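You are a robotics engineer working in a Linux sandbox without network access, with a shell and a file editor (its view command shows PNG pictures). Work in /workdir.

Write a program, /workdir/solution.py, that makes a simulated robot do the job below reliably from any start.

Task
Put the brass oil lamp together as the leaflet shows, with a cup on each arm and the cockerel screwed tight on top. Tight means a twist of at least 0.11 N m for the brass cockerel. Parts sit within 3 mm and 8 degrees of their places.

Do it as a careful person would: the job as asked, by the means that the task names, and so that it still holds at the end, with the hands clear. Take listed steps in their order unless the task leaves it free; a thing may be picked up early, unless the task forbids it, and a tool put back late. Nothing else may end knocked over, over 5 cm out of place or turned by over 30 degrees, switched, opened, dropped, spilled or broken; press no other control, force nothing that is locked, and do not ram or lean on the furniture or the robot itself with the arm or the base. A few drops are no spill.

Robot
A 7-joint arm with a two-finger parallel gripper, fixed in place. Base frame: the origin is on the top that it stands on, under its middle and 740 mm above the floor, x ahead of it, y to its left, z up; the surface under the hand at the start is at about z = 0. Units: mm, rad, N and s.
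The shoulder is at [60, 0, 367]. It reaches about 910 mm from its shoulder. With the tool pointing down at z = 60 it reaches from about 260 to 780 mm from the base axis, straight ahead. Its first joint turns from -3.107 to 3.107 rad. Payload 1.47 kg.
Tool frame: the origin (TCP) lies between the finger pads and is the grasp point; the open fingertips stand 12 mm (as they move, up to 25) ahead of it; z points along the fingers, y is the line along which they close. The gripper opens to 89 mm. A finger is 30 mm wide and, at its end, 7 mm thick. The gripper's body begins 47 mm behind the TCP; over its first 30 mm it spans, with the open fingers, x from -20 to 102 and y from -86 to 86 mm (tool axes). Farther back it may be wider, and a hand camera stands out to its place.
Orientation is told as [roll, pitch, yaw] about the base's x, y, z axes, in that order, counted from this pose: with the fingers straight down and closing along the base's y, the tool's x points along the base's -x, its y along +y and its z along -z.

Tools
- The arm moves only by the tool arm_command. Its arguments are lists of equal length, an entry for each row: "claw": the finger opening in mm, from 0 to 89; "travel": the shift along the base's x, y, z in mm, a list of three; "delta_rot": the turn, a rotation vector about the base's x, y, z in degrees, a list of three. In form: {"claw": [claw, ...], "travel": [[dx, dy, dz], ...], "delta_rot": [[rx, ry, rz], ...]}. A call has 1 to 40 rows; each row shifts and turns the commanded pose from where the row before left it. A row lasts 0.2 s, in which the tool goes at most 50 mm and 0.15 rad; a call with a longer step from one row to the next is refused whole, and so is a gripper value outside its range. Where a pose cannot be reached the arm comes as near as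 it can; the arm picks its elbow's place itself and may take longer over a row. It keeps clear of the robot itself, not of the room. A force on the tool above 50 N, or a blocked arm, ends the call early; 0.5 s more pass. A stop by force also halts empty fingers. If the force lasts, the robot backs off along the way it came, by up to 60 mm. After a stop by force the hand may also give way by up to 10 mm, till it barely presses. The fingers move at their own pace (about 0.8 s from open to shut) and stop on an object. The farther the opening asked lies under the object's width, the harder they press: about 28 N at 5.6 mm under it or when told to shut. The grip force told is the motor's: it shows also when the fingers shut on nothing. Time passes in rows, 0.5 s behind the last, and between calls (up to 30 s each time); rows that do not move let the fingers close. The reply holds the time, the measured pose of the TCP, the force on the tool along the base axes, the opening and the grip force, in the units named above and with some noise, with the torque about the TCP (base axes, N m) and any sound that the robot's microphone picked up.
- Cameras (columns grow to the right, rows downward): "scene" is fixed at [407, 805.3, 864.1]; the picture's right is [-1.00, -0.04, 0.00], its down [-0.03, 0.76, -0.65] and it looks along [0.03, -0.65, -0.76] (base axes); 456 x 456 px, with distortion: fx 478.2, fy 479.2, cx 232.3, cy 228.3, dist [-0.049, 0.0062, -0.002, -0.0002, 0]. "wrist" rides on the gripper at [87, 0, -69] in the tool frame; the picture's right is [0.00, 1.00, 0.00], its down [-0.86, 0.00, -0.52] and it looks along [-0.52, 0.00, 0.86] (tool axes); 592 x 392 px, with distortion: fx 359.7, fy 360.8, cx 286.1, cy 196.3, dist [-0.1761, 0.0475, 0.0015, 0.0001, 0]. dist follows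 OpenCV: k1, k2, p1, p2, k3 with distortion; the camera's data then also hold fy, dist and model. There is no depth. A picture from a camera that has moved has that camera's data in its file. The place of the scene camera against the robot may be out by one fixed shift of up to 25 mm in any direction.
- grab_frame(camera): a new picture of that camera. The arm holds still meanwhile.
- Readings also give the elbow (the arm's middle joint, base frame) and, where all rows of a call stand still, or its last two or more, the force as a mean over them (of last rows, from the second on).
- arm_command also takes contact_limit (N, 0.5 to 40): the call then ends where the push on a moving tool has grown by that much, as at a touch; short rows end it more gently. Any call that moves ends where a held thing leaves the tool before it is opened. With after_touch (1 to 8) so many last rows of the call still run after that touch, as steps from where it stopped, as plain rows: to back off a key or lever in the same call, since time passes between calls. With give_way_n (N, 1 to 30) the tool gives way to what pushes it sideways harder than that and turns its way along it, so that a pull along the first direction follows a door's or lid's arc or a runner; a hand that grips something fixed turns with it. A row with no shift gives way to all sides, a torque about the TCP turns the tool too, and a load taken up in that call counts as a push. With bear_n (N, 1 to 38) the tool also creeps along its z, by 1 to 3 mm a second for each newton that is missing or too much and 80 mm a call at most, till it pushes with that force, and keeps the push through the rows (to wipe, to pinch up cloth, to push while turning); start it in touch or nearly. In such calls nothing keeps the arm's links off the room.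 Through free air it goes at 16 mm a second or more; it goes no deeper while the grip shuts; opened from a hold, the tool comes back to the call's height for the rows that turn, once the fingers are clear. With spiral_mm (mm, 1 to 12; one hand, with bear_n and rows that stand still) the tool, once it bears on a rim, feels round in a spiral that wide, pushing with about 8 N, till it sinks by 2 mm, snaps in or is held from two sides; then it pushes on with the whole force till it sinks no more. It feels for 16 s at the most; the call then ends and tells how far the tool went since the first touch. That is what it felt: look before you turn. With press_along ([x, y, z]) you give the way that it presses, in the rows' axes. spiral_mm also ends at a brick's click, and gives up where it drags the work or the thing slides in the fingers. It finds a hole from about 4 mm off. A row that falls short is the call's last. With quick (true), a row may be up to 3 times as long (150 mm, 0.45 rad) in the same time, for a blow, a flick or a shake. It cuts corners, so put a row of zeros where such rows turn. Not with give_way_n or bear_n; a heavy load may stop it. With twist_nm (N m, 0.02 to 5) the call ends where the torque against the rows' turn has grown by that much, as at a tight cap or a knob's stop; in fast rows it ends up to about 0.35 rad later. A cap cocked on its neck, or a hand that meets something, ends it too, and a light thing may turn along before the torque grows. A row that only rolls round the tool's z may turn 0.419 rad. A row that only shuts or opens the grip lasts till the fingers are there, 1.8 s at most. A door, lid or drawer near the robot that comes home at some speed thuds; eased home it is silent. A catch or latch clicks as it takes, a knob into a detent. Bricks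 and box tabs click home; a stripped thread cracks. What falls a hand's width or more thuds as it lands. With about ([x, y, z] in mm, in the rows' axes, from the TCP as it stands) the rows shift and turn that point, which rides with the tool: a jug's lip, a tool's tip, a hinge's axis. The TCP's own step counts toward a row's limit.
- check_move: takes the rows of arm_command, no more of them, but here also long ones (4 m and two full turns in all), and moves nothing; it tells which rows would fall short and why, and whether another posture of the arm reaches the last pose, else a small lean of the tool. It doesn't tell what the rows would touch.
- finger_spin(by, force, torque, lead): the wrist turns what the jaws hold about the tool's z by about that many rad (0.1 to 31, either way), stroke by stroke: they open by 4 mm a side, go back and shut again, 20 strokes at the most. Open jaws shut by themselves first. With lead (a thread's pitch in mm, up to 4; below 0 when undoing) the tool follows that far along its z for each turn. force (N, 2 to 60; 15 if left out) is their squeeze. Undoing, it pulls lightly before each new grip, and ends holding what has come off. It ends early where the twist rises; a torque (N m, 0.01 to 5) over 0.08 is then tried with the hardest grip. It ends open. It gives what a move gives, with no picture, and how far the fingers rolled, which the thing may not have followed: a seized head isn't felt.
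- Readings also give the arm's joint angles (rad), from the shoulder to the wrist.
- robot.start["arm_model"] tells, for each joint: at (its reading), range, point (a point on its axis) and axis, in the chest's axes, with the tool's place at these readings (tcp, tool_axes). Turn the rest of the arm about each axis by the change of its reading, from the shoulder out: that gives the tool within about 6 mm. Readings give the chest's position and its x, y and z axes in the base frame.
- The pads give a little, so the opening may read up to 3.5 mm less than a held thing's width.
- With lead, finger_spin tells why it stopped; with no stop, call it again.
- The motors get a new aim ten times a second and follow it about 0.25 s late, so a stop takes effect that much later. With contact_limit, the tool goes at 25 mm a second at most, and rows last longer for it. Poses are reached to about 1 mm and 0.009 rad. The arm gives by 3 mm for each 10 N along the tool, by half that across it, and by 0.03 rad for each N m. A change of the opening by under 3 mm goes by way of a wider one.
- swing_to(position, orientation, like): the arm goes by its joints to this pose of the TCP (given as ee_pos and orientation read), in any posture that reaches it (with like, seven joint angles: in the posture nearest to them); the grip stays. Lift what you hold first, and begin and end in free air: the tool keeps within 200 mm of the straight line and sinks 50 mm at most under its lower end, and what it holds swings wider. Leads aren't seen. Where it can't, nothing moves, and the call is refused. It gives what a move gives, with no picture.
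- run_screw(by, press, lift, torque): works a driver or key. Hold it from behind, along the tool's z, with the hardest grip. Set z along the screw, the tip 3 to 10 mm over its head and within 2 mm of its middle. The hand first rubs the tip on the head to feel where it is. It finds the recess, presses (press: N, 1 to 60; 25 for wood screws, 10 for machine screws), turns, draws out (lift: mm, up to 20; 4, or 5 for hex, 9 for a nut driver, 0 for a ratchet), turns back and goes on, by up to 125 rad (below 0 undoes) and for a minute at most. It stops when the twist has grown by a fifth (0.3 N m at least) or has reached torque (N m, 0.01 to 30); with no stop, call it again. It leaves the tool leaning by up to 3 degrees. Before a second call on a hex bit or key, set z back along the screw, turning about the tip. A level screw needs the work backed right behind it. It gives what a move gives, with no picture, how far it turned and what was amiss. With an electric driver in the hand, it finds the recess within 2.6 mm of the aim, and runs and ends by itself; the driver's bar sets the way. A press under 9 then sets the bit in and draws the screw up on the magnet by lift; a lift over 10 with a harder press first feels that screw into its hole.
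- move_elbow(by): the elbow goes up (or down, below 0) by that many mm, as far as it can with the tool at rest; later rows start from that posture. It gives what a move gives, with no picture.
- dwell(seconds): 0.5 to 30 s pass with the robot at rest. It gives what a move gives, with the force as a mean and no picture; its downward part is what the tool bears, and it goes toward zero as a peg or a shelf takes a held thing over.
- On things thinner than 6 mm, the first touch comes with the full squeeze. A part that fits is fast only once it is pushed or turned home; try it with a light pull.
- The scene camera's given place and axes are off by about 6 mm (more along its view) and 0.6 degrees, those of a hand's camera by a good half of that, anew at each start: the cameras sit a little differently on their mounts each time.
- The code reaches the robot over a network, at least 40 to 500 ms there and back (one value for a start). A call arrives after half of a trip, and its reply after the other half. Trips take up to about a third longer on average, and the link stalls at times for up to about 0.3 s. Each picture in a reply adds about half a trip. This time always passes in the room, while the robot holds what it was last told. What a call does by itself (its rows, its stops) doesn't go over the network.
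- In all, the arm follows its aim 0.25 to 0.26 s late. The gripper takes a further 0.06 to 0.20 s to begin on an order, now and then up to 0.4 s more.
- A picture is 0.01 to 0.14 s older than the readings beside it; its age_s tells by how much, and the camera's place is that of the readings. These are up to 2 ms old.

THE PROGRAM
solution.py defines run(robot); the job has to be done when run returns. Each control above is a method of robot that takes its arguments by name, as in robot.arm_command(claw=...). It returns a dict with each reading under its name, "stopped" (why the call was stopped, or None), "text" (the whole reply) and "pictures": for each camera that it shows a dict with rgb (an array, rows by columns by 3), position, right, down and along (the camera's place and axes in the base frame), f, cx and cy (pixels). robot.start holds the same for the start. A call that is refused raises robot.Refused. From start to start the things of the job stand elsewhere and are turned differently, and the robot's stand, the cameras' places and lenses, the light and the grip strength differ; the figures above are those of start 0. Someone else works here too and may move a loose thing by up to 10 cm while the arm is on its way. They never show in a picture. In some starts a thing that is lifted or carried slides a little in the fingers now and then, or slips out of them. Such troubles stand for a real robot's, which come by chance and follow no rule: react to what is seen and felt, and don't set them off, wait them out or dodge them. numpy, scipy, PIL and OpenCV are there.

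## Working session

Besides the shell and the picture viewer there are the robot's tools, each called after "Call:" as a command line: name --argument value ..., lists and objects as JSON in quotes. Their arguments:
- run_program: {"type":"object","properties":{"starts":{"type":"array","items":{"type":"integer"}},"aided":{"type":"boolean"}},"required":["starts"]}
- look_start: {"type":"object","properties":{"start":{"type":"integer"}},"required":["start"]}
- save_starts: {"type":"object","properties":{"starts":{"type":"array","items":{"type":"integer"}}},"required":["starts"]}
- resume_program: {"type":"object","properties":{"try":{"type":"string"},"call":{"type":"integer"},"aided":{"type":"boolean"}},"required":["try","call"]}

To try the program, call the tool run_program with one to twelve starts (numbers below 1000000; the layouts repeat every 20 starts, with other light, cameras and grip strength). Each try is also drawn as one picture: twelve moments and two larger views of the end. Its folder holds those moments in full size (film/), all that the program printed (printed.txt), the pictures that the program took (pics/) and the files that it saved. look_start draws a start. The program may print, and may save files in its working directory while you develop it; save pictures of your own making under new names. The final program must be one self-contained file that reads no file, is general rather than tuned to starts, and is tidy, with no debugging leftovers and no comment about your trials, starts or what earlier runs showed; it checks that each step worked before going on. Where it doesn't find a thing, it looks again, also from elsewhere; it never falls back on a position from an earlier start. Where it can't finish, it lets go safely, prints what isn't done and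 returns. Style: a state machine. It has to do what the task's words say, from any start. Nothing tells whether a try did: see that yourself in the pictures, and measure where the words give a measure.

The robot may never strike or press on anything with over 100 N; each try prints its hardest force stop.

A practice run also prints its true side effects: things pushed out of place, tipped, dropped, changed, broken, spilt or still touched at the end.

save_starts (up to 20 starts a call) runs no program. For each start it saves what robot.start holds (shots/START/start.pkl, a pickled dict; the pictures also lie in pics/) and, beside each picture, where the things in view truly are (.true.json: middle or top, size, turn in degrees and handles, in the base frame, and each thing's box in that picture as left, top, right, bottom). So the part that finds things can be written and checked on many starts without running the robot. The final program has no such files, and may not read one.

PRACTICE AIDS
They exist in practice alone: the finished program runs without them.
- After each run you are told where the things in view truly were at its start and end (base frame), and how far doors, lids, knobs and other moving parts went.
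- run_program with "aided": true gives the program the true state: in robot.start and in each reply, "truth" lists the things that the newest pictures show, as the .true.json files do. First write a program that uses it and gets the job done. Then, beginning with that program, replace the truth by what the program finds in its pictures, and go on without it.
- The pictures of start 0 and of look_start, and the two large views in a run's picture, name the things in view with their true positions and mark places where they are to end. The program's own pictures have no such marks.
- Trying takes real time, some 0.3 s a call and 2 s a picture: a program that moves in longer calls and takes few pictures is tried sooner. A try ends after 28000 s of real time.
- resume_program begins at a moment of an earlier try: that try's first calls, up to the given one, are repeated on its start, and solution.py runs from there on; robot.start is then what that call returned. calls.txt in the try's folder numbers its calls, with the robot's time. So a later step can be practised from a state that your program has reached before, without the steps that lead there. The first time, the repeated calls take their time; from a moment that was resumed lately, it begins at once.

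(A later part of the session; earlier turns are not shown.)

```bash
cd /workdir && sed -n 470,900p solution.py
```

```text
class Likeness:
    """The edges that a part shows when it is first gripped, by which a later slide in the fingers is measured."""

    def __init__(self, thing, view):
        slope = self.slopes(view)
        strength = norm(slope)
        rows, columns = np.nonzero(view.mask([(thing.pieces, thing.T)], 2) & view.inside & ~view.fingers(3)
                                   & (strength > 0.6))
        pixels, normals = np.c_[columns, rows], slope[rows, columns] / strength[rows, columns, None]
        crest = strength[rows, columns] >= np.maximum(*(sample(strength, pixels + s * normals) for s in (-1, 1)))
        chosen = np.random.default_rng(0).permutation(np.flatnonzero(crest))[:500]
        pixels, self.normals = pixels[chosen], normals[chosen]
        surface = apply(inverse(view.T) @ thing.T, skin(thing.pieces, 1.0))
        nearest = cKDTree(surface[:, :2] / surface[:, 2:] * view.f + view.centre).query(pixels, 12)[1]
        rays = np.c_[(pixels - view.centre) / view.f, np.ones(len(pixels))]
        self.points = apply(inverse(view.tool) @ view.T, rays * surface[nearest, 2].min(1, keepdims=True))
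        self.pivot = self.points.mean(0)
        self.grip, self.turns = inverse(view.tool) @ thing.T, thing.kind in SPINS
        x, y, z = apply(self.grip, SKINS[thing.kind]).T
        wide = np.abs(y) * (np.abs(x) < 15) * (z < fingertip(view.opening))
        self.pinch = np.c_[x, 0 * y, z][wide > wide.max() - 1].mean(0)
        sight = (self.pivot - apply(inverse(view.tool), view.T[:3, 3])) * [1, 0, 1]
        self.sight = sight / norm(sight)
        sight = thing.middle - view.T[:3, 3]
        self.end_on = abs(sight @ thing.T[:3, 2]) > 0.92 * norm(sight)

    @staticmethod
    def slopes(view, blur=0.9):
        tone = cv2.GaussianBlur(view.tone, (0, 0), blur)
        both = np.stack([cv2.Sobel(tone, -1, *d, scale=1 / 8) for d in ((1, 0), (0, 1))], -1)
        return both[..., 0, :] + both[..., 1, :] + both[..., 2, :]

    def is_telling(self, grip):
        """Whether a grip that was measured can be trusted: a long slide is measured less well than a short one,
        and a part seen end on hardly shows how it has slid."""
        shift, turn = (grip - self.grip)[:3, 3], (grip - self.grip)[:3, 2]
        return norm(shift) < (2 if self.end_on else 5) and norm(turn) < deg(3)

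    def moves(self, trials):
        """Moves in the tool frame, from rows of: shift across and along the line of sight, pitch between the pads,
        roll about the pinched point, and turn on the part's own axis."""
        def turns(angles, axis, point):
            T = np.tile(np.eye(4), (len(angles), 1, 1))
            T[:, :3, :3] = Rotation.from_rotvec(np.outer(angles, axis)).as_matrix()
            T[:, :3, 3] = point - T[:, :3, :3] @ point
            return T

        side, axis = np.array([0.0, 1.0, 0.0]), self.grip[:3, 2]
        T = (turns(trials[:, 2], side, self.pivot) @ turns(trials[:, 3], np.cross(side, axis), self.pinch)
             @ turns(trials[:, 4], axis, self.grip[:3, 3]))
        T[:, :3, 3] += trials[:, :2] @ [np.cross(side, self.sight), self.sight]
        return T

    def match(self, view, trials, blur, count):
        """How well so many edge points agree with a view after each move; small moves are the likelier."""
        slope = self.slopes(view, blur)
        slope /= norm(slope)[..., None] + 0.15
        scores, moves, points = [], self.moves(trials), self.points[:count]
        for M in np.array_split(view.tool @ moves, len(trials) // 500 + 1):
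            found = sample(slope, view.project(points @ M[:, :3, :3].transpose(0, 2, 1) + M[:, None, :3, 3]))
            scores.append((np.einsum("ijk,jk->ij", found, self.normals[:count]) ** 4).mean(1))
        size = np.c_[moves[:, :3, 3] / 45, trials[:, 2:4] / (0.7, 0.2)]
        return np.concatenate(scores) / (1 + norm(size) ** 2)

    def slide(self, view):
        """The part's move in the tool frame since it was gripped."""
        few = np.arange(-2, 3)
        turns = few if self.turns else [0]
        trials = grid(np.arange(-20, 20.1, 0.8), np.arange(-21, 21.1, 3), deg(np.arange(-16, 16.1, 2)),
                      deg([-3, 0, 3]), [0])
        unmoved = grid([0], [0], [0], [0], 0.08 * np.array(turns))
        seeds = np.vstack([unmoved, trials[np.argsort(-self.match(view, trials, 2.0, 250))[:10]]])
        for step in ((0.4, 1.2, 0.014, 0.012, 0.025), (0.15, 0.4, 0.005, 0.004, 0.008)):
            for offsets in (grid(few, few, few, [0], turns), grid([0], [0], [0], few, turns)):
                trials = seeds[:, None] + offsets * step
                scores = self.match(view, np.vstack(trials), 0.9, 500).reshape(len(seeds), -1)
                seeds = trials[np.arange(len(seeds)), scores.argmax(1)]
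        scores = scores.max(1)
        scores[:len(unmoved)] *= 1.1
        return self.moves(seeds)[scores.argmax()]


# ---------------------------------------------------------------- finding things

def brass_spots(view, ignore):
    """The middles of brass patches, as (place at half a cup's height, radius)."""
    brass = (view.brass > 0.5) & (view.red < 0.55) & (view.red > 0.0) & view.inside & ~ignore
    depth = cv2.distanceTransform(cv2.morphologyEx(brass.astype(np.uint8), cv2.MORPH_CLOSE, disc(2)), cv2.DIST_L2, 5)
    depth = cv2.GaussianBlur(depth, (0, 0), 1.0)
    pixels = np.argwhere((depth > 1.8) & (depth >= cv2.dilate(depth, disc(6))))[:, ::-1]
    spots = [(p, depth[v, u] / view.scale(p)) for (u, v), p in zip(pixels, view.on_level(pixels, 17.0))]
    return [(p, r) for p, r in spots if 4 < r < 85 and norm(p[:2]) < 1050]


def work_centre(start):
    """The middle of the brass on the table, as the first pictures show it, at a handy distance from the robot."""
    places = []
    for picture in start["pictures"].values():
        view = View(picture)
        plain = (view.brass < 0.2).astype(np.float32)
        wood = cv2.blur(view.red * plain, (31, 31)) > 0.15 * cv2.blur(plain, (31, 31))
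        places += [p for p, _ in brass_spots(view, ~wood)]
    centre = np.median(places, 0)[:2] if len(places) > 2 else np.array(start["ee_pos"][:2])
    return np.r_[centre * np.clip(norm(centre), 380, 520) / norm(centre), 0]


def overlap(view, maps, thing, slack):
    """How well a part's silhouette covers brass and is ringed by none, at its best shift within slack.
    Returns that match, the share of the silhouette in sight, and the shift on the table."""
    middle = thing.middle
    scale = view.scale(middle)
    pieces = [view.project(apply(thing.T, p)) for p in thing.pieces]
    ring, slack = int(max(3, 6 * scale)), int(slack * scale) + 1
    every = np.vstack(pieces)
    low = np.floor(np.maximum(every.min(0), -30)).astype(int) - ring - 1
    size = np.ceil(np.minimum(every.max(0), view.size + 30)).astype(int) + ring + 2 - low
    body = np.zeros(size[::-1], np.uint8)
    for pixels in pieces:
        fill(body, pixels - low)
    halo = (cv2.dilate(body, disc(ring)) - body).astype(np.float32)
    body = body.astype(np.float32)
    shift = np.float32([[1, 0, slack - low[0]], [0, 1, slack - low[1]]])
    known, brass = (cv2.warpAffine(image, shift, tuple((size + 2 * slack).tolist())) for image in maps)
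    seen, hit, spill = (cv2.matchTemplate(image, stencil, cv2.TM_CCORR)
                        for image, stencil in ((known, body), (brass, body), (brass, halo)))
    match = hit / (seen + 1.5 * spill + 0.05 * body.sum())
    v, u = np.unravel_index(match.argmax(), match.shape)
    moved = view.on_level(view.project(middle) + [u - slack, v - slack], middle[2])[0] - middle
    return match[v, u], seen[v, u] / body.sum(), moved


def best_pose(sights, trials, slack):
    """Of some trial poses of a part, the one that the views bear out best, shifted into place, and its match."""
    best = (0.0, trials[0])
    for trial in trials:
        results = [(*overlap(view, maps, trial, slack), view.scale(trial.middle)) for view, maps in sights]
        results = [(match, moved, share ** 3 * scale ** 2) for match, share, moved, scale in results if share > 0.55]
        if results:
            match, moved, weight = (np.array(column) for column in zip(*results))
            score = match @ weight / weight.sum()
            if score > best[0]:
                best = (score, trial.at(pose(np.average(moved, 0, weight * (match + 1e-6) ** 2)) @ trial.T))
    return best


def guess_parts(views, unknowns, models):
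    """Where parts may be that stand or lie like these models, as (match, part), best first."""
    spots = sorted((s for view, unknown in zip(views, unknowns) for s in brass_spots(view, unknown)),
                   key=lambda s: -s[1])
    seeds = []
    for place, radius in spots:
        if all(norm(place - other) > max(16, size) for other, size in seeds):
            seeds.append((place, radius))
    sights = [(view, ((~unknown).astype(np.float32), view.metal * ~unknown)) for view, unknown in zip(views, unknowns)]
    guesses = []
    for place, radius in seeds[:50]:
        patch = place + radius * grid((-1, 0, 1), (-1, 0, 1), [0])
        near = sorted((s for s in sights if s[0].shows(place) and sample(s[1][0], [s[0].project(place)])[0]),
                      key=lambda s: -s[0].scale(place) * sample(s[1][0], s[0].project(patch)).mean())[:4]
        if not near or np.mean([sample(cv2.blur(brass, (9, 9)), [v.project(place)]) for v, (_, brass) in near]) < 0.3:
            continue
        for model in models:
            if (radius > 30) == (model.kind in ("foot", "pan")):
                there = model.at(pose((place - model.middle) * [1, 1, 0]) @ model.T)
                score, trial = best_pose(near[:2], [there.spun(a) for a in model.spins], 14 + radius / 4)
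                if score > 0.35:
                    guesses.append(best_pose(near, [trial], 8))
    return sorted((g for g in guesses if g[0] > 0.45), key=lambda g: -g[0])


def find_clutter(views, unknowns, around):
    """Points over whatever lies on the table in a colour that is neither wood nor brass."""
    cells = grid(np.arange(-800, 801, 15), np.arange(-800, 801, 15), [20]) + around * [1, 1, 0]
    wood = np.median([view.red[~unknown][::20].mean() for view, unknown in zip(views, unknowns)])
    odd, seen = np.zeros(len(cells)), np.zeros(len(cells))
    for view, unknown in zip(views, unknowns):
        pixels = view.project(cells)
        known = sample(~unknown, pixels)
        odd += known * ((sample(view.red, pixels) > wood + 0.3) | (sample(view.red, pixels) < -0.15))
        seen += known
    return cells[odd > 0.5 * seen + 0.2] + 30 * UP


def woodiness(view):
    """A hue that is higher for the table's wood than for paper, and the pixels where it can be read."""
    hue = cv2.GaussianBlur(view.red - 0.5 * view.yellow, (0, 0), 1.5)
    plain = view.inside & (view.brass < 0.3) & ~view.fingers(14)
    return hue, plain


def find_leaflet(views, around):
    """The pose of the leaflet's lower edge (x along it, y towards its back)."""
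    cell, cells = 10.0, 171
    ticks = (np.arange(cells) - cells // 2) * cell
    floor = np.stack(np.meshgrid(ticks, ticks), -1) + around[:2]
    maps = [woodiness(view) for view in views]
    level = np.percentile(np.concatenate([hue[plain][::7] for hue, plain in maps]), 85) - 0.07

    def paper_at(z):
        total, count = np.zeros((cells, cells)), np.full((cells, cells), 0.3)
        for view, (hue, plain) in zip(views, maps):
            pixels = view.project(np.dstack([floor, np.full((cells, cells), z)]))
            seen = sample(plain, pixels)
            total += seen * ((level - sample(hue, pixels)) / 0.03).clip(-1, 1)
            count += seen
        return (total / count).astype(np.float32)

    half, slope = LEAFLET_WIDTH / 2, LEAFLET_DEPTH / LEAFLET_HEIGHT
    across = np.linspace(-half + 12, half - 12, 9)
    groups = [(1.0, [(x, z * slope + 10, z) for x in across for z in (0, 50, 130)]),
              (-0.6, [(x, y, 0) for x in across for y in (-10, -40)]),
              (-0.5, [(s * (half + x), y, 0) for s in (-1, 1) for x in (12, 35) for y in (5, 25)])]
    layers = {z: paper_at(z) for z in (0, 50, 130)}
    best = (-np.inf, None)
    for angle in deg(np.arange(0, 360, 2)):
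        score = np.zeros((cells, cells), np.float32)
        for weight, points in groups:
            for x, y, z in apply(spin(angle), points):
                shift = np.float32([[1, 0, -x / cell], [0, 1, -y / cell]])
                score += weight / len(points) * cv2.warpAffine(layers[round(z)], shift, (cells, cells))
        score[(floor - around[:2]) @ spin(angle)[:2, 1] < 0] = -np.inf
        v, u = np.unravel_index(score.argmax(), score.shape)
        if score[v, u] > best[0]:
            best = (score[v, u], pose((*floor[v, u], 0)) @ spin(angle))
    return best[1]


def leaflet_sheet(leaflet, margin):
    x = LEAFLET_WIDTH / 2 + margin
    return [np.array([(s * x, y, z) for s in (-1, 1)
                      for y, z in ((0, 0), (LEAFLET_DEPTH, LEAFLET_HEIGHT), (LEAFLET_DEPTH, 0))])], leaflet


# ---------------------------------------------------------------- kinematics and room

class Chain:
    """The arm's kinematics, for many postures at once."""

    def __init__(self, start):
        model, chest = start["arm_model"], np.array(start["chest position"])
        self.zero, self.limits = np.array(model["at"]), np.array(model["range"])
        self.pivots, self.axes = np.array(model["point"]) + chest, np.array(model["axis"])
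        self.axes /= norm(self.axes)[:, None]
        self.cross = np.array([np.cross(np.eye(3), axis) for axis in self.axes])
        self.tool = pose(model["tcp"] + chest, Rotation.from_matrix(np.transpose(model["tool_axes"])).as_rotvec())
        self.shoulder = self.pivots[1]

    def forward(self, Q):
        """Tool poses, and a point and an axis of each joint."""
        turns = np.atleast_2d(Q) - self.zero
        R, t = np.tile(np.eye(3), (len(turns), 1, 1)), np.zeros((len(turns), 3))
        pivots, axes = [], []
        for angle, pivot, axis, K in zip(turns.T[:, :, None, None], self.pivots, self.axes, self.cross):
            pivots.append(R @ pivot + t)
            axes.append(R @ axis)
            R = R @ (np.eye(3) + np.sin(angle) * K + (1 - np.cos(angle)) * K @ K)
            t = pivots[-1] - R @ pivot
        T = np.tile(np.eye(4), (len(turns), 1, 1))
        T[:, :3, :3], T[:, :3, 3] = R, t
        return T @ self.tool, np.stack(pivots, 1), np.stack(axes, 1)

    @staticmethod
    def jacobian(T, pivots, axes):
        return np.concatenate([np.cross(axes, T[:, None, :3, 3] - pivots) / 300, axes], 2).transpose(0, 2, 1)

    def solve(self, goals, Q, ease=0):
        """Postures near Q for the tool poses, and which of them are good: on target and not contorted.
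        For ease steps they also drift away from joint limits and towards a raised elbow."""
        Q = np.array(Q, float)
        low, high = self.limits.T
        for step in range(ease + 10):
            T, pivots, axes = self.forward(Q)
            miss = np.c_[(goals[:, :3, 3] - T[:, :3, 3]) / 300, turn_between(T, goals)]
            J = self.jacobian(T, pivots, axes)
            solver = J.transpose(0, 2, 1) @ np.linalg.inv(J @ J.transpose(0, 2, 1) + 3e-4 * np.eye(6))
            wish = np.zeros_like(Q)
            if step < ease:
                wish += 1.5 * ((low + 0.55 - Q).clip(0) - (Q - high + 0.55).clip(0))
                wish[:, 2] -= 0.12 * Q[:, 2]
            change = wish + (solver @ (miss[..., None] - J @ wish[..., None]))[..., 0]
            Q = (Q + change / np.maximum(1, np.abs(change).max(1, keepdims=True) / 0.4)).clip(low + 0.06, high - 0.06)
        return Q, (norm(miss) < 0.003) & (Q[:, 1] > -1.05) & (np.abs(Q[:, 4]) < 2.1) & (Q[:, 5] > 0.05)

    def strain(self, Q):
        """How awkward postures are: near joint limits or a singularity, folded, or with the elbow aside."""
        T, pivots, axes = self.forward(Q)
        slack = np.minimum(Q - self.limits[:, 0], self.limits[:, 1] - Q)
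        agility = np.linalg.svd(self.jacobian(T, pivots, axes), compute_uv=False)[:, -1]
        reach, elbow = (pivots[:, k, :2] - self.shoulder[:2] for k in (4, 3))
        aside = np.abs(reach[:, 0] * elbow[:, 1] - reach[:, 1] * elbow[:, 0]) / np.maximum(norm(reach), 1)
        return (3 * ((1 - slack / 0.4).clip(0) ** 2).sum(1) + 5 * (1 - agility / 0.2).clip(0) ** 2
                + 4 * (Q[:, 5] - 2.0).clip(0) + aside / 300)


# Balls that cover the forearm: how far back from the wrist, how far aside along the sixth joint's axis, radius.
FOREARM = np.array([(300, 0, 62), (250, 0, 58), (200, 0, 54), (150, 0, 52), (110, 30, 50), (60, 65, 48), (0, 70, 50),
                    (0, 0, 54)], float)


def robot_stand():
    """Points on the robot's own plate, which overhangs the table, and on its base column and pole."""
    x, y = np.linspace(-130, 135, 40), np.linspace(-130, 205, 49)
    points = [grid(x[::3], y[::3], (70, 100)), grid(x, y[[0, -1]], (70, 85, 100)), grid(x[[0, -1]], y, (70, 85, 100))]
    for x, y, radius, top in ((60, 0, 72, 440), (-105, 175, 35, 900)):
        a, z = grid(np.arange(0, 6.2, 0.5), np.arange(100, top, 25)).T
        points.append(np.c_[x + radius * np.cos(a), y + radius * np.sin(a), z])
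    return np.vstack(points)


class Room:
    """What the arm must keep clear of."""

    def __init__(self, chain):
        self.chain = chain
        self.things = []
        self.leaflet = None
        self.sheet = self.clutter = np.zeros((0, 3))
        self.fixed = robot_stand()
        self.fence = None
        self.floor = 0.0

    def furnish(self, clutter):
        """Adds the leaflet and clutter, and fences off the wall behind the leaflet and, at both ends of the table,
        what lies beyond all the places where parts have been."""
        leaflet = self.leaflet
        self.clutter = np.unique(np.vstack([self.clutter, clutter]).round(), axis=0)
        x, up = grid(np.linspace(-1, 1, 22) * (LEAFLET_WIDTH / 2 + 8), np.linspace(0, 1, 15)).T
        self.sheet = apply(leaflet, np.c_[x, up * LEAFLET_DEPTH - 6, up * LEAFLET_HEIGHT + 4])
        self.fixed = np.vstack([robot_stand(), self.clutter])
        along = [apply(inverse(leaflet), t.position)[0] + side for t in self.things for side in (-140, 140)]
        along += [apply(inverse(leaflet), (0, 0, 0))[0] + side for side in (-200, 200)]
        along += self.fence[:2] if self.fence else (-LEAFLET_WIDTH / 2, LEAFLET_WIDTH / 2)
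        self.fence = (min(along), max(along), LEAFLET_DEPTH + 45)

    def avoid(self, place, radius, top):
        """Keeps the arm out of an upright cylinder until the room is next furnished."""
        self.fixed = np.vstack([self.fixed, place + skin(turned([(radius, 0), (radius, top), (0, top)]), 12.0)])

    def solids(self, skip):
        return np.vstack([self.fixed] + [apply(t.T, SKINS[t.kind]) for t in self.things
                                         if t.where != "hand" and t not in skip])

    def obstacles(self, skip=()):
        return cKDTree(np.vstack([self.sheet, self.solids(skip)]), balanced_tree=False)

    def gaps(self, Q, opening, obstacles, load=None):
        """For each posture, the room to spare round the fingers, the hand, the arm and a load (thing, grip)."""
        fingers, body = finger_boxes(opening), body_boxes(opening)
        boxes = np.vstack([fingers, body])
        margins = np.r_[np.full(len(fingers), 2.0), np.full(len(body), 7.0)]
        centres, halves, corners = boxes.mean(1), np.ptp(boxes, axis=1) / 2, box_corners(boxes)
        radii = np.r_[95, 55, FOREARM[:, 2]]
        for T, pivots, axes in zip(*self.chain.forward(Q)):
            hand = apply(T, corners)
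            balls = np.vstack([pivots[3], pivots[5:].mean(0), pivots[4] - FOREARM[:, :2] @ axes[4:6]])
            gap = [25.0, (hand[..., 2].min(1) - margins).min() - self.floor, (balls[:, 2] - radii).min(),
                   (obstacles.query(balls, distance_upper_bound=120)[0] - radii).min()]
            if self.fence:
                x, y, _ = apply(inverse(self.leaflet), np.vstack([hand.reshape(-1, 3), balls])).T
                size = np.r_[np.zeros(len(x) - len(radii)), radii - 15]
                gap.append(np.min([x - self.fence[0], self.fence[1] - x, self.fence[2] - y] - size) + 10)
            local = (obstacles.data[obstacles.data[:, 2] > hand[..., 2].min() - 32] - T[:3, 3]) @ T[:3, :3]
            near = local[(np.abs(local - (28, 0, -135)) < (115, 120, 190)).all(1)]
            if len(near):
                gap.append((norm((np.abs(near[:, None] - centres) - halves).clip(0)) - margins).min())
            if load:
                body = apply(T @ load[1], SKINS[load[0].kind][::3])
                gap += [obstacles.query(body, distance_upper_bound=30)[0].min() - 4, body[:, 2].min()]
            yield min(gap)

    def is_clear(self, Q, opening, obstacles, spare, load=None):
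        Q = np.atleast_2d(Q)
        coarse_first = np.argsort(np.arange(len(Q)) % 4, kind="stable")
        return all(gap >= spare for gap in self.gaps(Q[coarse_first], opening, obstacles, load))

    def can_lift(self, thing, shift):
        """Whether a thing comes away along a straight line without nearing anything that may overhang it."""
        solids, body = self.solids([thing]), apply(thing.T, SKINS[thing.kind])
        overhang = cKDTree(solids[solids[:, 2] > thing.middle[2]], balanced_tree=False)
        gaps = [overhang.query(body + step, distance_upper_bound=20)[0].min()
                for step in np.linspace(0 * shift, shift, 12)]
        return min(gaps) > min(gaps[0] - 1, 10)


# ---------------------------------------------------------------- moving

class Arm:
    """Plans and makes moves, and keeps the newest readings."""

    CAMERA = np.array([86.7, 0.0, -69.3])
    SPARE = 14.0

    def __init__(self, robot):
        self.robot, self.reading = robot, robot.start
        self.chain = Chain(robot.start)
        self.room = Room(self.chain)
        self.claw = 89.0
        self.load = self.haven = None
        self.trail, self.refused = [], []
        picture = robot.start["pictures"]["wrist"]
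        self.offset = picture["position"] - apply(self.T, self.CAMERA)
        self.mount = inverse(self.T) @ View(picture, offset=self.offset).stated

    @property
    def T(self):
        T = pose(self.reading["ee_pos"], Rotation.from_euler("xyz", self.reading["orientation"]).as_rotvec())
        T[:3, :3] = T[:3, :3] @ FINGERS_DOWN
        return T

    @property
    def q(self):
        return np.array(self.reading["joint angles"])

    @property
    def opening(self):
        return self.reading["width"]

    def call(self, name, **arguments):
        """Runs a control of the robot and returns why it stopped early, if it did."""
        try:
            self.reading = getattr(self.robot, name)(**arguments)
        except self.robot.Refused as refusal:
            raise NoWay(f"{name} was refused: {refusal}") from None
        if self.load and self.claw == 0 and self.opening < 4:
            raise Slipped()
        return self.reading["stopped"]

    def rows(self, shift=(0, 0, 0), turn=(0, 0, 0), count=1, rest=0):
        """The rows of an even move, followed by some that stand still."""
        still = [[0.0, 0.0, 0.0]] * rest
        return dict(claw=[float(self.claw)] * (count + rest),
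```

```bash
cd /workdir && sed -n 900,1330p solution.py
```

```text
        return dict(claw=[float(self.claw)] * (count + rest),
                    travel=[(np.array(shift) / count).tolist()] * count + still,
                    delta_rot=[(np.degrees(turn) / count).tolist()] * count + still)

    def line(self, T, pace=25.0, rest=0, **options):
        """Moves straight to a pose, at pace mm a row."""
        shift, turn = T[:3, 3] - self.T[:3, 3], turn_between(self.T, T)
        count = int(max(min(norm(shift) / pace, 38), norm(turn) / 0.1)) + 1
        return self.call("arm_command", **self.rows(shift, turn, count, rest), **options)

    def back_off(self):
        """Goes straight back to the place in free air where the last travel ended."""
        if self.haven is not None:
            self.line(pose(self.haven - self.T[:3, 3]) @ self.T, pace=12)

    def grip(self, claw):
        self.claw = float(np.clip(claw, 0, 89))
        self.call("arm_command", **self.rows())

    def swing(self, T, like):
        angles = Rotation.from_matrix(T[:3, :3] @ FINGERS_DOWN).as_euler("xyz")
        stopped = self.call("swing_to", position=T[:3, 3].tolist(), orientation=angles.tolist(), like=like.tolist())
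        if stopped:
            raise Trouble(f"a swing was stopped: {stopped}")

    def settle(self, T, within):
        """Brings the tool exactly to a pose close by."""
        aim = T.copy()
        for attempt in range(3):
            miss = T[:3, 3] - self.T[:3, 3]
            if norm(miss[:2]) < within and abs(miss[2]) < 1.5 and norm(turn_between(self.T, T)) < 0.008:
                return
            if attempt:
                aim[:3, 3] += 0.5 * miss
            self.swing(aim, self.q)

    def picture(self):
        view = View(self.robot.grab_frame(camera="wrist")["pictures"]["wrist"], self.T, self.opening, self.offset)
        view.tool = view.stated @ inverse(self.mount)
        return view

    def postures(self, paths, costs, opening, skip=(), load=None):
        """Yields (cost, number of the path, posture at its start), best first, for paths that can be followed.
        A path is a pose in free air and the pose that is reached from it along a straight line."""
        if not paths:
            return
        starts, ends = (np.array(poses) for poses in zip(*paths))
        seeds = np.array([[-a, -0.1, a, 2.1, 0, 1.0, roll] for a in (0, 0.9, -0.9) for roll in (-2, 0, 2)])
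        which = np.repeat(np.arange(len(paths)), len(seeds))
        Q = np.tile(seeds, (len(paths), 1))
        Q[:, 0] += bearing((ends[which, :3, 3] - 200 * ends[which, :3, 2] - self.chain.shoulder).T)
        Q, good = self.chain.solve(ends[which], Q, ease=30)
        good[np.setdiff1d(np.arange(len(Q)), np.unique(np.c_[which, np.round(Q / 0.3)], axis=0,
                                                       return_index=True)[1])] = False
        which, track = which[good], [Q[good]]
        if not len(which):
            return
        good = np.ones(len(which), bool)
        steps = int(norm(ends[:, :3, 3] - starts[:, :3, 3]).max() / 20) + 1
        for share in np.linspace(0, 1, steps + 1)[1:]:
            Q, reached = self.chain.solve(ends[which] + share * (starts[which] - ends[which]), track[-1])
            good &= reached & (np.abs(Q - track[-1]).max(1) < 0.3)
            track.append(Q)
        total = (np.array(costs)[which] + np.max([self.chain.strain(Q) for Q in track], 0)
                 + 0.12 * norm((track[-1] - self.q) * [1, 1, 1, 1, 1, 1, 0.5]))
        track = np.stack(track, 1)
        near, everything = self.room.obstacles(skip), self.room.obstacles()
        arriving = opening if load else self.opening
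        for k in np.argsort(total):
            if (good[k] and total[k] < 9 and self.room.is_clear(track[k], opening, near, 0)
                    and self.room.is_clear(track[k, -1], arriving, everything, self.SPARE + 2, load)):
                yield total[k], which[k], track[k, -1]

    def stations(self, goal):
        """Postures to pass through on the way to a goal: round both ends, on arcs at several heights,
        and back along the way that the arm came."""
        ends = self.chain.forward([self.q, goal])[0]
        poses, seeds = [], []
        for T, q in zip(ends, (self.q, goal)):
            for shift in (-80 * T[:3, 2], -160 * T[:3, 2], (80, 0, 50), (-80, 0, 50), (0, 80, 50), (0, -80, 50)):
                poses.append(pose(shift) @ T)
                seeds.append(q)
        between = np.linspace(self.q, goal, int(np.abs(goal - self.q).max() / 0.5) + 3)
        headings = [heading_of(T) for T in self.chain.forward(between)[0]]
        polar = np.linspace(*[(norm(d[:2]), bearing(d), T[2, 3], tilt_of(T))
                              for T in ends for d in [T[:3, 3] - self.chain.shoulder]], len(between))
        for height, out in itertools.product((170, 250, 330, 410), (0, 90, -110)):
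            for (r, a, z, tilt), heading, q in zip(polar, headings, between):
                place = self.chain.shoulder[:2] + (r + out) * np.array([np.cos(a), np.sin(a)])
                poses.append(tool_pose((*place, max(z, height)), heading, tilt))
                seeds.append(q)
        Q, good = self.chain.solve(np.array(poses), seeds)
        Q = np.unique(np.vstack([between[1:-1], Q[good], *self.trail]), axis=0)
        return Q[[not self.was_refused(q) for q in Q]]

    def was_refused(self, q):
        return any(norm((q - other)[:6]) < 0.25 for other in self.refused)

    def route(self, goal):
        """Postures that lead clear of everything to a goal, with a load kept about level."""
        obstacles = self.room.obstacles()
        spare = min(self.SPARE, *(g - 1 for g in self.room.gaps([self.q], self.opening, obstacles, self.load)))

        def direct(a, b):
            Q = np.linspace(a, b, int(np.abs(b - a).max() / 0.04) + 3)
            T = self.chain.forward(Q)[0]
            places, tips = T[:, :3, 3], T[:, 2, :3]
            return (norm(places - np.linspace(places[0], places[-1], len(Q))).max() < 110
                    and places[:, 2].min() > min(places[[0, -1], 2]) - 25
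                    and (not self.load or norm(tips - np.linspace(tips[0], tips[-1], len(Q))).max() < 0.4)
                    and self.room.is_clear(Q, self.opening, obstacles, spare if a is here else self.SPARE, self.load))

        here = self.q
        if direct(here, goal):
            return [goal]
        nodes = self.stations(goal)
        free = np.array(list(self.room.gaps(nodes, self.opening, obstacles, self.load))) > self.SPARE + 2
        nodes = [here, goal, *nodes[free]]
        apart = norm(np.array(nodes)[:, None] - np.array(nodes))
        lengths, passed = 0.5 + apart + 0.2 * apart ** 2, set()
        for _ in range(150):
            way = [1]
            before = dijkstra(lengths, indices=0, return_predecessors=True)[1]
            while way[0] > 0:
                way.insert(0, before[way[0]])
            if way[0] < 0:
                break
            legs = list(zip(way, way[1:]))
            for a, b in [legs[-1]] + legs[:-1]:
                if (a, b) not in passed and not direct(nodes[a], nodes[b]):
                    lengths[a, b] = 0
                    break
                passed.add((a, b))
            else:
                return [nodes[k] for k in way[1:]]
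        return None

    def travel(self, options):
        """Goes to the first of some (tag, pose, posture) that there is a way to, and returns its tag."""
        self.haven, self.refused = None, []
        for tag, T, goal in itertools.islice(options, 10):
            while not self.was_refused(goal) and len(self.refused) < 8 and (way := self.route(goal)):
                self.trail = self.trail[-4:] + [self.q] + way[:-1]
                for q in way:
                    try:
                        self.swing(T if q is goal else self.chain.forward(q)[0][0], q)
                    except NoWay:
                        self.refused.append(q)
                        break
                else:
                    if norm(self.T[:3, 3] - T[:3, 3]) < 6:
                        self.haven = T[:3, 3]
                        return tag
                    self.refused.append(goal)
        raise NoWay("no clear way")

    def aim_at(self, target, distance, headings, tilts, cost):
        """Takes the camera to look at a point, from the handiest of the given sides."""
        poses, costs = [], []
        for (rank, tilt), heading in itertools.product(enumerate(tilts), headings):
            T = tool_pose((0, 0, 0), heading, tilt)
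            poses.append(pose(target - apply(T @ self.mount, (0, -0.1 * distance, distance))) @ T)
            costs.append(0.5 * rank + cost(heading))
        found = self.postures([(T, T) for T in poses], costs, self.opening, load=self.load)
        self.travel((None, poses[k], q) for _, k, q in found)


# ---------------------------------------------------------------- the job

# How far a part may be from where it is thought to be, as shifts and turns.
RESTING = np.array([10.0, 10.0, 0.2, 0.002, 0.002, 0.2])
LYING = np.array([10.0, 10.0, 1.0, 0.04, 0.04, 0.2])
ON_LAMP = np.array([1.0, 1.0, 2.0, 0.01, 0.01, 0.2])
ALL_ROUND = deg(np.arange(0, 360, 15))


class Hold:
    """A way to hold a part: its width between the pads, the tool's tilt against its axis, and the point of the pads
    (tool x, and back from their end) that lies on that axis at a height. A grip is its pose in the tool frame.
    A hold that is not exact only serves to move the part on the table."""

    def __init__(self, width, tilt, x, height, headings=ALL_ROUND, back=0.0, slack=20.0, exact=True):
        self.width, self.opening, self.height, self.exact = width, width + slack, height, exact
        T = tool_pose((0, 0, 0), 0.0, deg(tilt))
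        T[:3, 3] = height * UP - apply(T, (x, 0, fingertip(width) - back))
        self.grips = [inverse(spin(heading) @ T) for heading in headings]


def fallen_holds(kind, width, height, headings=ALL_ROUND, slack=20.0):
    """Holds across a part that lies on the table: as deep as the table allows, then some for a tight spot."""
    rest = Thing(kind, pose(turn=(*RESTS[kind][0], 0))).settle()
    room = apply(rest.T, height * UP)[2] - 4
    return [Hold(width, side * np.degrees(lean(rest.T) + t), 0, height, headings,
                 min((room - 15 * abs(np.sin(t))) / np.cos(t), 14) - less, slack - 3 * less)
            for less in (0, 4) for t in deg([-25, -10, -40, 10, 30, 50]) for side in (-1, 1)]


# Parts are held deep between the pads, and aslant if they go far down the rod, so that the rod passes the hand.
HOLDS = {
    "pan": [Hold(26, t, 12 * np.sign(t), 7.5) for t in (40, 38, -40, 20, 0, -20)],
    "column": [Hold(28, t, t / 5, 45) for t in (40, 37, -40, 20, 0, -20, -55)],
    "branch": [Hold(27.4, t, x, height, ARM_ANGLES + turn) for t, x, height, turn in (
        (28, 15.8, 8.8, 0), (35, 16.2, 11.3, 0), (-28, -15.8, 8.8, np.pi), (35, 5.2, 17, np.pi), (-35, -5.2, 17, 0),
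        (0, 12, 8, 0), (0, -12, 8, np.pi))],
    "bead": [Hold(32, t, 11 * np.tanh(t / 22), 5) for t in (15, 0, 30, -15, -30, -45)],
    "cockerel": [Hold(10, t, t / 5, 30, deg([0, 180])) for t in (0, 20, -20, 35, -40, -55)]
    + [Hold(29.6, t, 11 * np.tanh(t / 22), 5, deg([18, -18, 162, 198])) for t in (0, 25, -25, -45)]
    + [Hold(50.5, t, t / 5, 43, deg([90, -90]), exact=False) for t in (0, -25, 25, -45, 45)],
    "cup": [Hold(46, t, t / 5, 15) for t in (15, 0, 30, -15, -30, 40, -45, -55)],
}
FALLEN_HOLDS = {
    "column": fallen_holds("column", 38, 21),
    "bead": fallen_holds("bead", 33, 19),
    "cockerel": fallen_holds("cockerel", 29.6, 9, deg([90, -90]), slack=36)
    + [Hold(10, t, 0, 40, deg([0, 180]), back=12) for t in (-55, -70, 55, 70, -90, 90, -115, 115)],
    "cup": HOLDS["cup"][2:] + fallen_holds("cup", 46, 27) + [Hold(23.7, t, 10, 10) for t in (-145, -160)],
}
NUT_HOLD = Hold(29.6, 0, 0, 5.5, deg([0, 180]), slack=36)
HANDY = 430.0
HOVER = 24.0
SCREWED = 190.0
TIGHT = 0.11
LAST_ROLL = 1.3
PATIENCE = 14

State = Enum("State", "SURVEY SEARCH CALIBRATE CHOOSE MEASURE PICK CARRY LOWER RELEASE VERIFY SCREW INSPECT "
                      "DROPPED RECOVER PUT_DOWN GIVE_UP FINISH")


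def depth_of(kind):
    """How far a part goes down its rod or peg."""
    return PEG_TOP - PEG_FOOT if kind == "cup" else ROD_TOP - SEAT[kind]


def holds_for(thing):
    return (HOLDS if thing.upright else FALLEN_HOLDS)[thing.kind]


def leeway(thing):
    return ON_LAMP if thing.where == "lamp" else RESTING if thing.upright else LYING


class Job:
    """The state machine: each state is the method of its name, and returns the next state."""

    def __init__(self, robot):
        self.arm, self.eye = Arm(robot), Eye()
        self.room = self.arm.room
        self.things = self.room.things
        self.foot = self.part = self.hold = self.seat = self.likeness = None
        self.centre, self.lost_at = work_centre(robot.start), None
        self.views, self.homes, self.dead_ends = [], [], []
        self.fumbles = Counter()
        self.early = self.tight = self.doubt = False
        self.setbacks = 0

    def run(self, state=State.SURVEY):
        while state is not State.FINISH:
            try:
                state = getattr(self, state.name.lower())()
            except Slipped:
                print(f"The {self.part.kind} slipped from the fingers.")
                self.arm.load = None
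                state = State.RELEASE if state is State.LOWER else State.DROPPED
            except Trouble as trouble:
                print(f"{state.name}: {trouble}")
                self.setbacks += 1
                state = State.RECOVER if self.setbacks <= PATIENCE else State.GIVE_UP

    # ------------------------------------------------------------ what is known

    def seated(self):
        return [t for t in self.things if t.where == "lamp"]

    def loose(self):
        return [t for t in self.things if t.where == "table" and t is not self.foot]

    def located(self):
        """The things whose places are known, which those on a lost foot are not."""
        return [t for t in self.things if t.where != "lamp" or self.foot in self.things]

    def besides(self, thing):
        return [t for t in self.things if t is not thing]

    def missing(self):
        return list((Counter(PARTS) - Counter(t.kind for t in self.things)).elements())

    def named(self, kind):
        return next(t for t in self.things if t.kind == kind)

    def lamp(self, without=None):
        """The foot with all that is on it, as one thing."""
        on_foot = [apply(inverse(self.foot.T) @ t.T, p) for t in self.seated() if t is not without for p in t.pieces]
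        return Thing("foot", self.foot.T, pieces=SHAPES["foot"] + on_foot)

    def add(self, thing):
        if thing.kind == "foot":
            for part in self.seated():
                part.T = thing.T @ inverse(self.foot.T) @ part.T
            self.foot, self.doubt = thing, self.eye.calibrated
        self.things.append(thing)

    def lose(self, thing):
        """Forgets a thing that is not where it was, and the loose things near it, which it may have pushed."""
        print(f"Looking for the {thing.kind}.")
        self.lost_at = thing.position * [1, 1, 0]
        near = [t for t in self.loose() if norm(t.position - self.lost_at) < 120 + thing.radius]
        self.things[:] = [t for t in self.besides(thing) if t not in near]
        self.setbacks += 1
        return State.SEARCH

    # ------------------------------------------------------------ looking

    def look(self):
        return self.eye.correct(self.arm.picture())

    def look_round(self, target, distance, tilts, count=2):
        """Pictures of a point from sides that lie across each other."""
        used, views = [], []

        def repeats(heading):
            return sum(3 * np.cos(heading - u) ** 2 + 0.5 * np.cos(heading - u) for u in used) / max(len(used), 1)

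        for _ in range(count):
            self.arm.aim_at(target, distance, ALL_ROUND, deg(tilts), repeats)
            used.append(heading_of(self.arm.T))
            views.append(self.look())
        return views

    def unknown(self, views):
        """For each view, the pixels in which no new part is to be looked for."""
        sheet = leaflet_sheet(self.room.leaflet, 5)
        return [self.eye.blocked(view, self.located()) | view.fingers(14) | view.mask([sheet]) for view in views]

    def models(self):
        """The missing parts as they may stand and, once things have been handled, lie."""
        return [self.lamp() if kind == "foot" and self.foot else Thing(kind, pose(turn=(x, y, 0))).settle()
                for kind in dict.fromkeys(self.missing())
                for x, y in ((0, 0), *(RESTS.get(kind, []) if self.setbacks else []))]

    def identify(self, views):
        """Adds those missing parts whose outlines the views show, the best fitting first.
        Until a guess has been fitted, it ranks as high as a full outline would make it."""
        def score(match, thing, share=1.0):
            return match + 0.4 * min(share, 0.8) + 0.02 * thing.upright

        queue = [(score(*guess), False, *guess) for guess in guess_parts(views, self.unknown(views), self.models())]
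        while queue:
            queue.sort(key=lambda entry: entry[0])
            (_, fitted, match, thing), known = queue.pop(), self.located()
            if thing.kind not in self.missing() or any(
                    norm((thing.middle - t.middle)[:2]) < 0.5 * (thing.radius + t.radius) for t in known):
                continue
            if fitted:
                self.add(Thing(thing.kind, thing.T).settle())
                continue
            share, length = copy(self.eye).fit([thing], views, RESTING, known, calibrate=not self.eye.calibrated)
            if share[0] > 0.5 and length[0] > 110:
                queue.append((score(match, thing, share[0]), True, match, thing))
        if self.things and not self.eye.calibrated:
            self.eye.fit(self.things, self.views, RESTING, calibrate=True)
        self.room.furnish(find_clutter(views, self.unknown(views), self.centre))

    def refit(self, thing, reach):
        """A thing as the newest views show it, tried at other turns too if it fits poorly, and how well it fits."""
        best = (0.0, thing)
        for angle in sorted(thing.spins, key=lambda a: abs(wrap(a))):
            trial = thing.spun(angle)
            share, _ = self.eye.fit([trial], self.views, leeway(thing), self.besides(thing), reach)
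            best = max(best, (share[0], trial), key=lambda b: b[0])
            if best[0] > 0.7:
                break
        return best[1], best[0]

    def sits(self, part):
        """Whether a part is seen in its place on the lamp, if need be at a second look."""
        for again in (False, True):
            if again:
                self.views = self.look_round(part.middle, 230, (35, 45, 20, 5), 3)
            seen, share = self.refit(part, reach=4)
            if share > 0.4 and norm(seen.position - part.position) < 4 and lean(seen.T) < deg(8):
                if part.kind == "branch":
                    part.T = seen.T
                elif part.kind == "cockerel":
                    part.T = raised(pose(self.foot.position), seen.position[2]) @ spin(bearing(seen.T[:2, 0]))
                    self.tight &= part.position[2] < SCREWED + 3
                return True
        return False

    def follow_load(self):
        """Takes a picture and measures in it how far the part has slid in the fingers."""
        view, grip = self.look(), self.likeness.grip
        slide = self.likeness.slide(view)
        self.arm.load = self.part, slide @ grip
        self.part.T = view.tool @ slide @ grip
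        return view

    # ------------------------------------------------------------ planning

    def seats(self, kind):
        """The free places on the lamp for a part of this kind."""
        if kind != "cup":
            return [self.foot.position + SEAT[kind] * UP]
        return [p for p in apply(self.named("branch").T, PEGS) if all(norm(t.position - p) > 25 for t in self.seated())]

    def spots(self, part):
        """Free places on the table, between those where the parts stood; the handiest first."""
        places = np.array([(a + b) / 2 for a, b in itertools.combinations_with_replacement(self.homes, 2)])
        points = self.room.obstacles([part]).data
        room = cKDTree(points[points[:, 2] < 200, :2]).query(places[:, :2])[0] - max(part.radius, part.height / 2)
        awkward = self.unhandy(places) - 2 * np.minimum(room, 110)
        return [places[k] for k in np.argsort(awkward) if room[k] > 12]

    def unhandy(self, places):
        """How far places are from the distance at which the arm works best."""
        return np.abs(norm((places - self.arm.chain.shoulder)[..., :2]) - HANDY)

    def placings(self, part, hold, grip, goals, depth, costs=0.0):
        """Yields (the part's pose, tool pose over it, posture) for the ways to lower a part so held to a goal."""
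        paths = [(raised(end, depth + HOVER), end) for end in goals @ inverse(grip)]
        for _, k, q in self.arm.postures(paths, np.zeros(len(paths)) + costs, hold.opening, [part], (part, grip)):
            yield goals[k], paths[k][0], q

    def onto_lamp(self, part, hold, grip):
        """The ways to seat a part. The branch is so turned that none of its pegs is too near or too far for a cup."""
        goals = [pose(seat) @ spin(a) for seat in self.seats(part.kind) for a in ALL_ROUND]
        worst = np.array([max(*self.unhandy(apply(T, PEGS)), 100) for T in goals])
        costs = (worst - worst.min()) / 3.5 if part.kind == "branch" else 0.0
        return self.placings(part, hold, grip, goals, depth_of(part.kind), costs)

    def onto_table(self, part, hold, grip):
```

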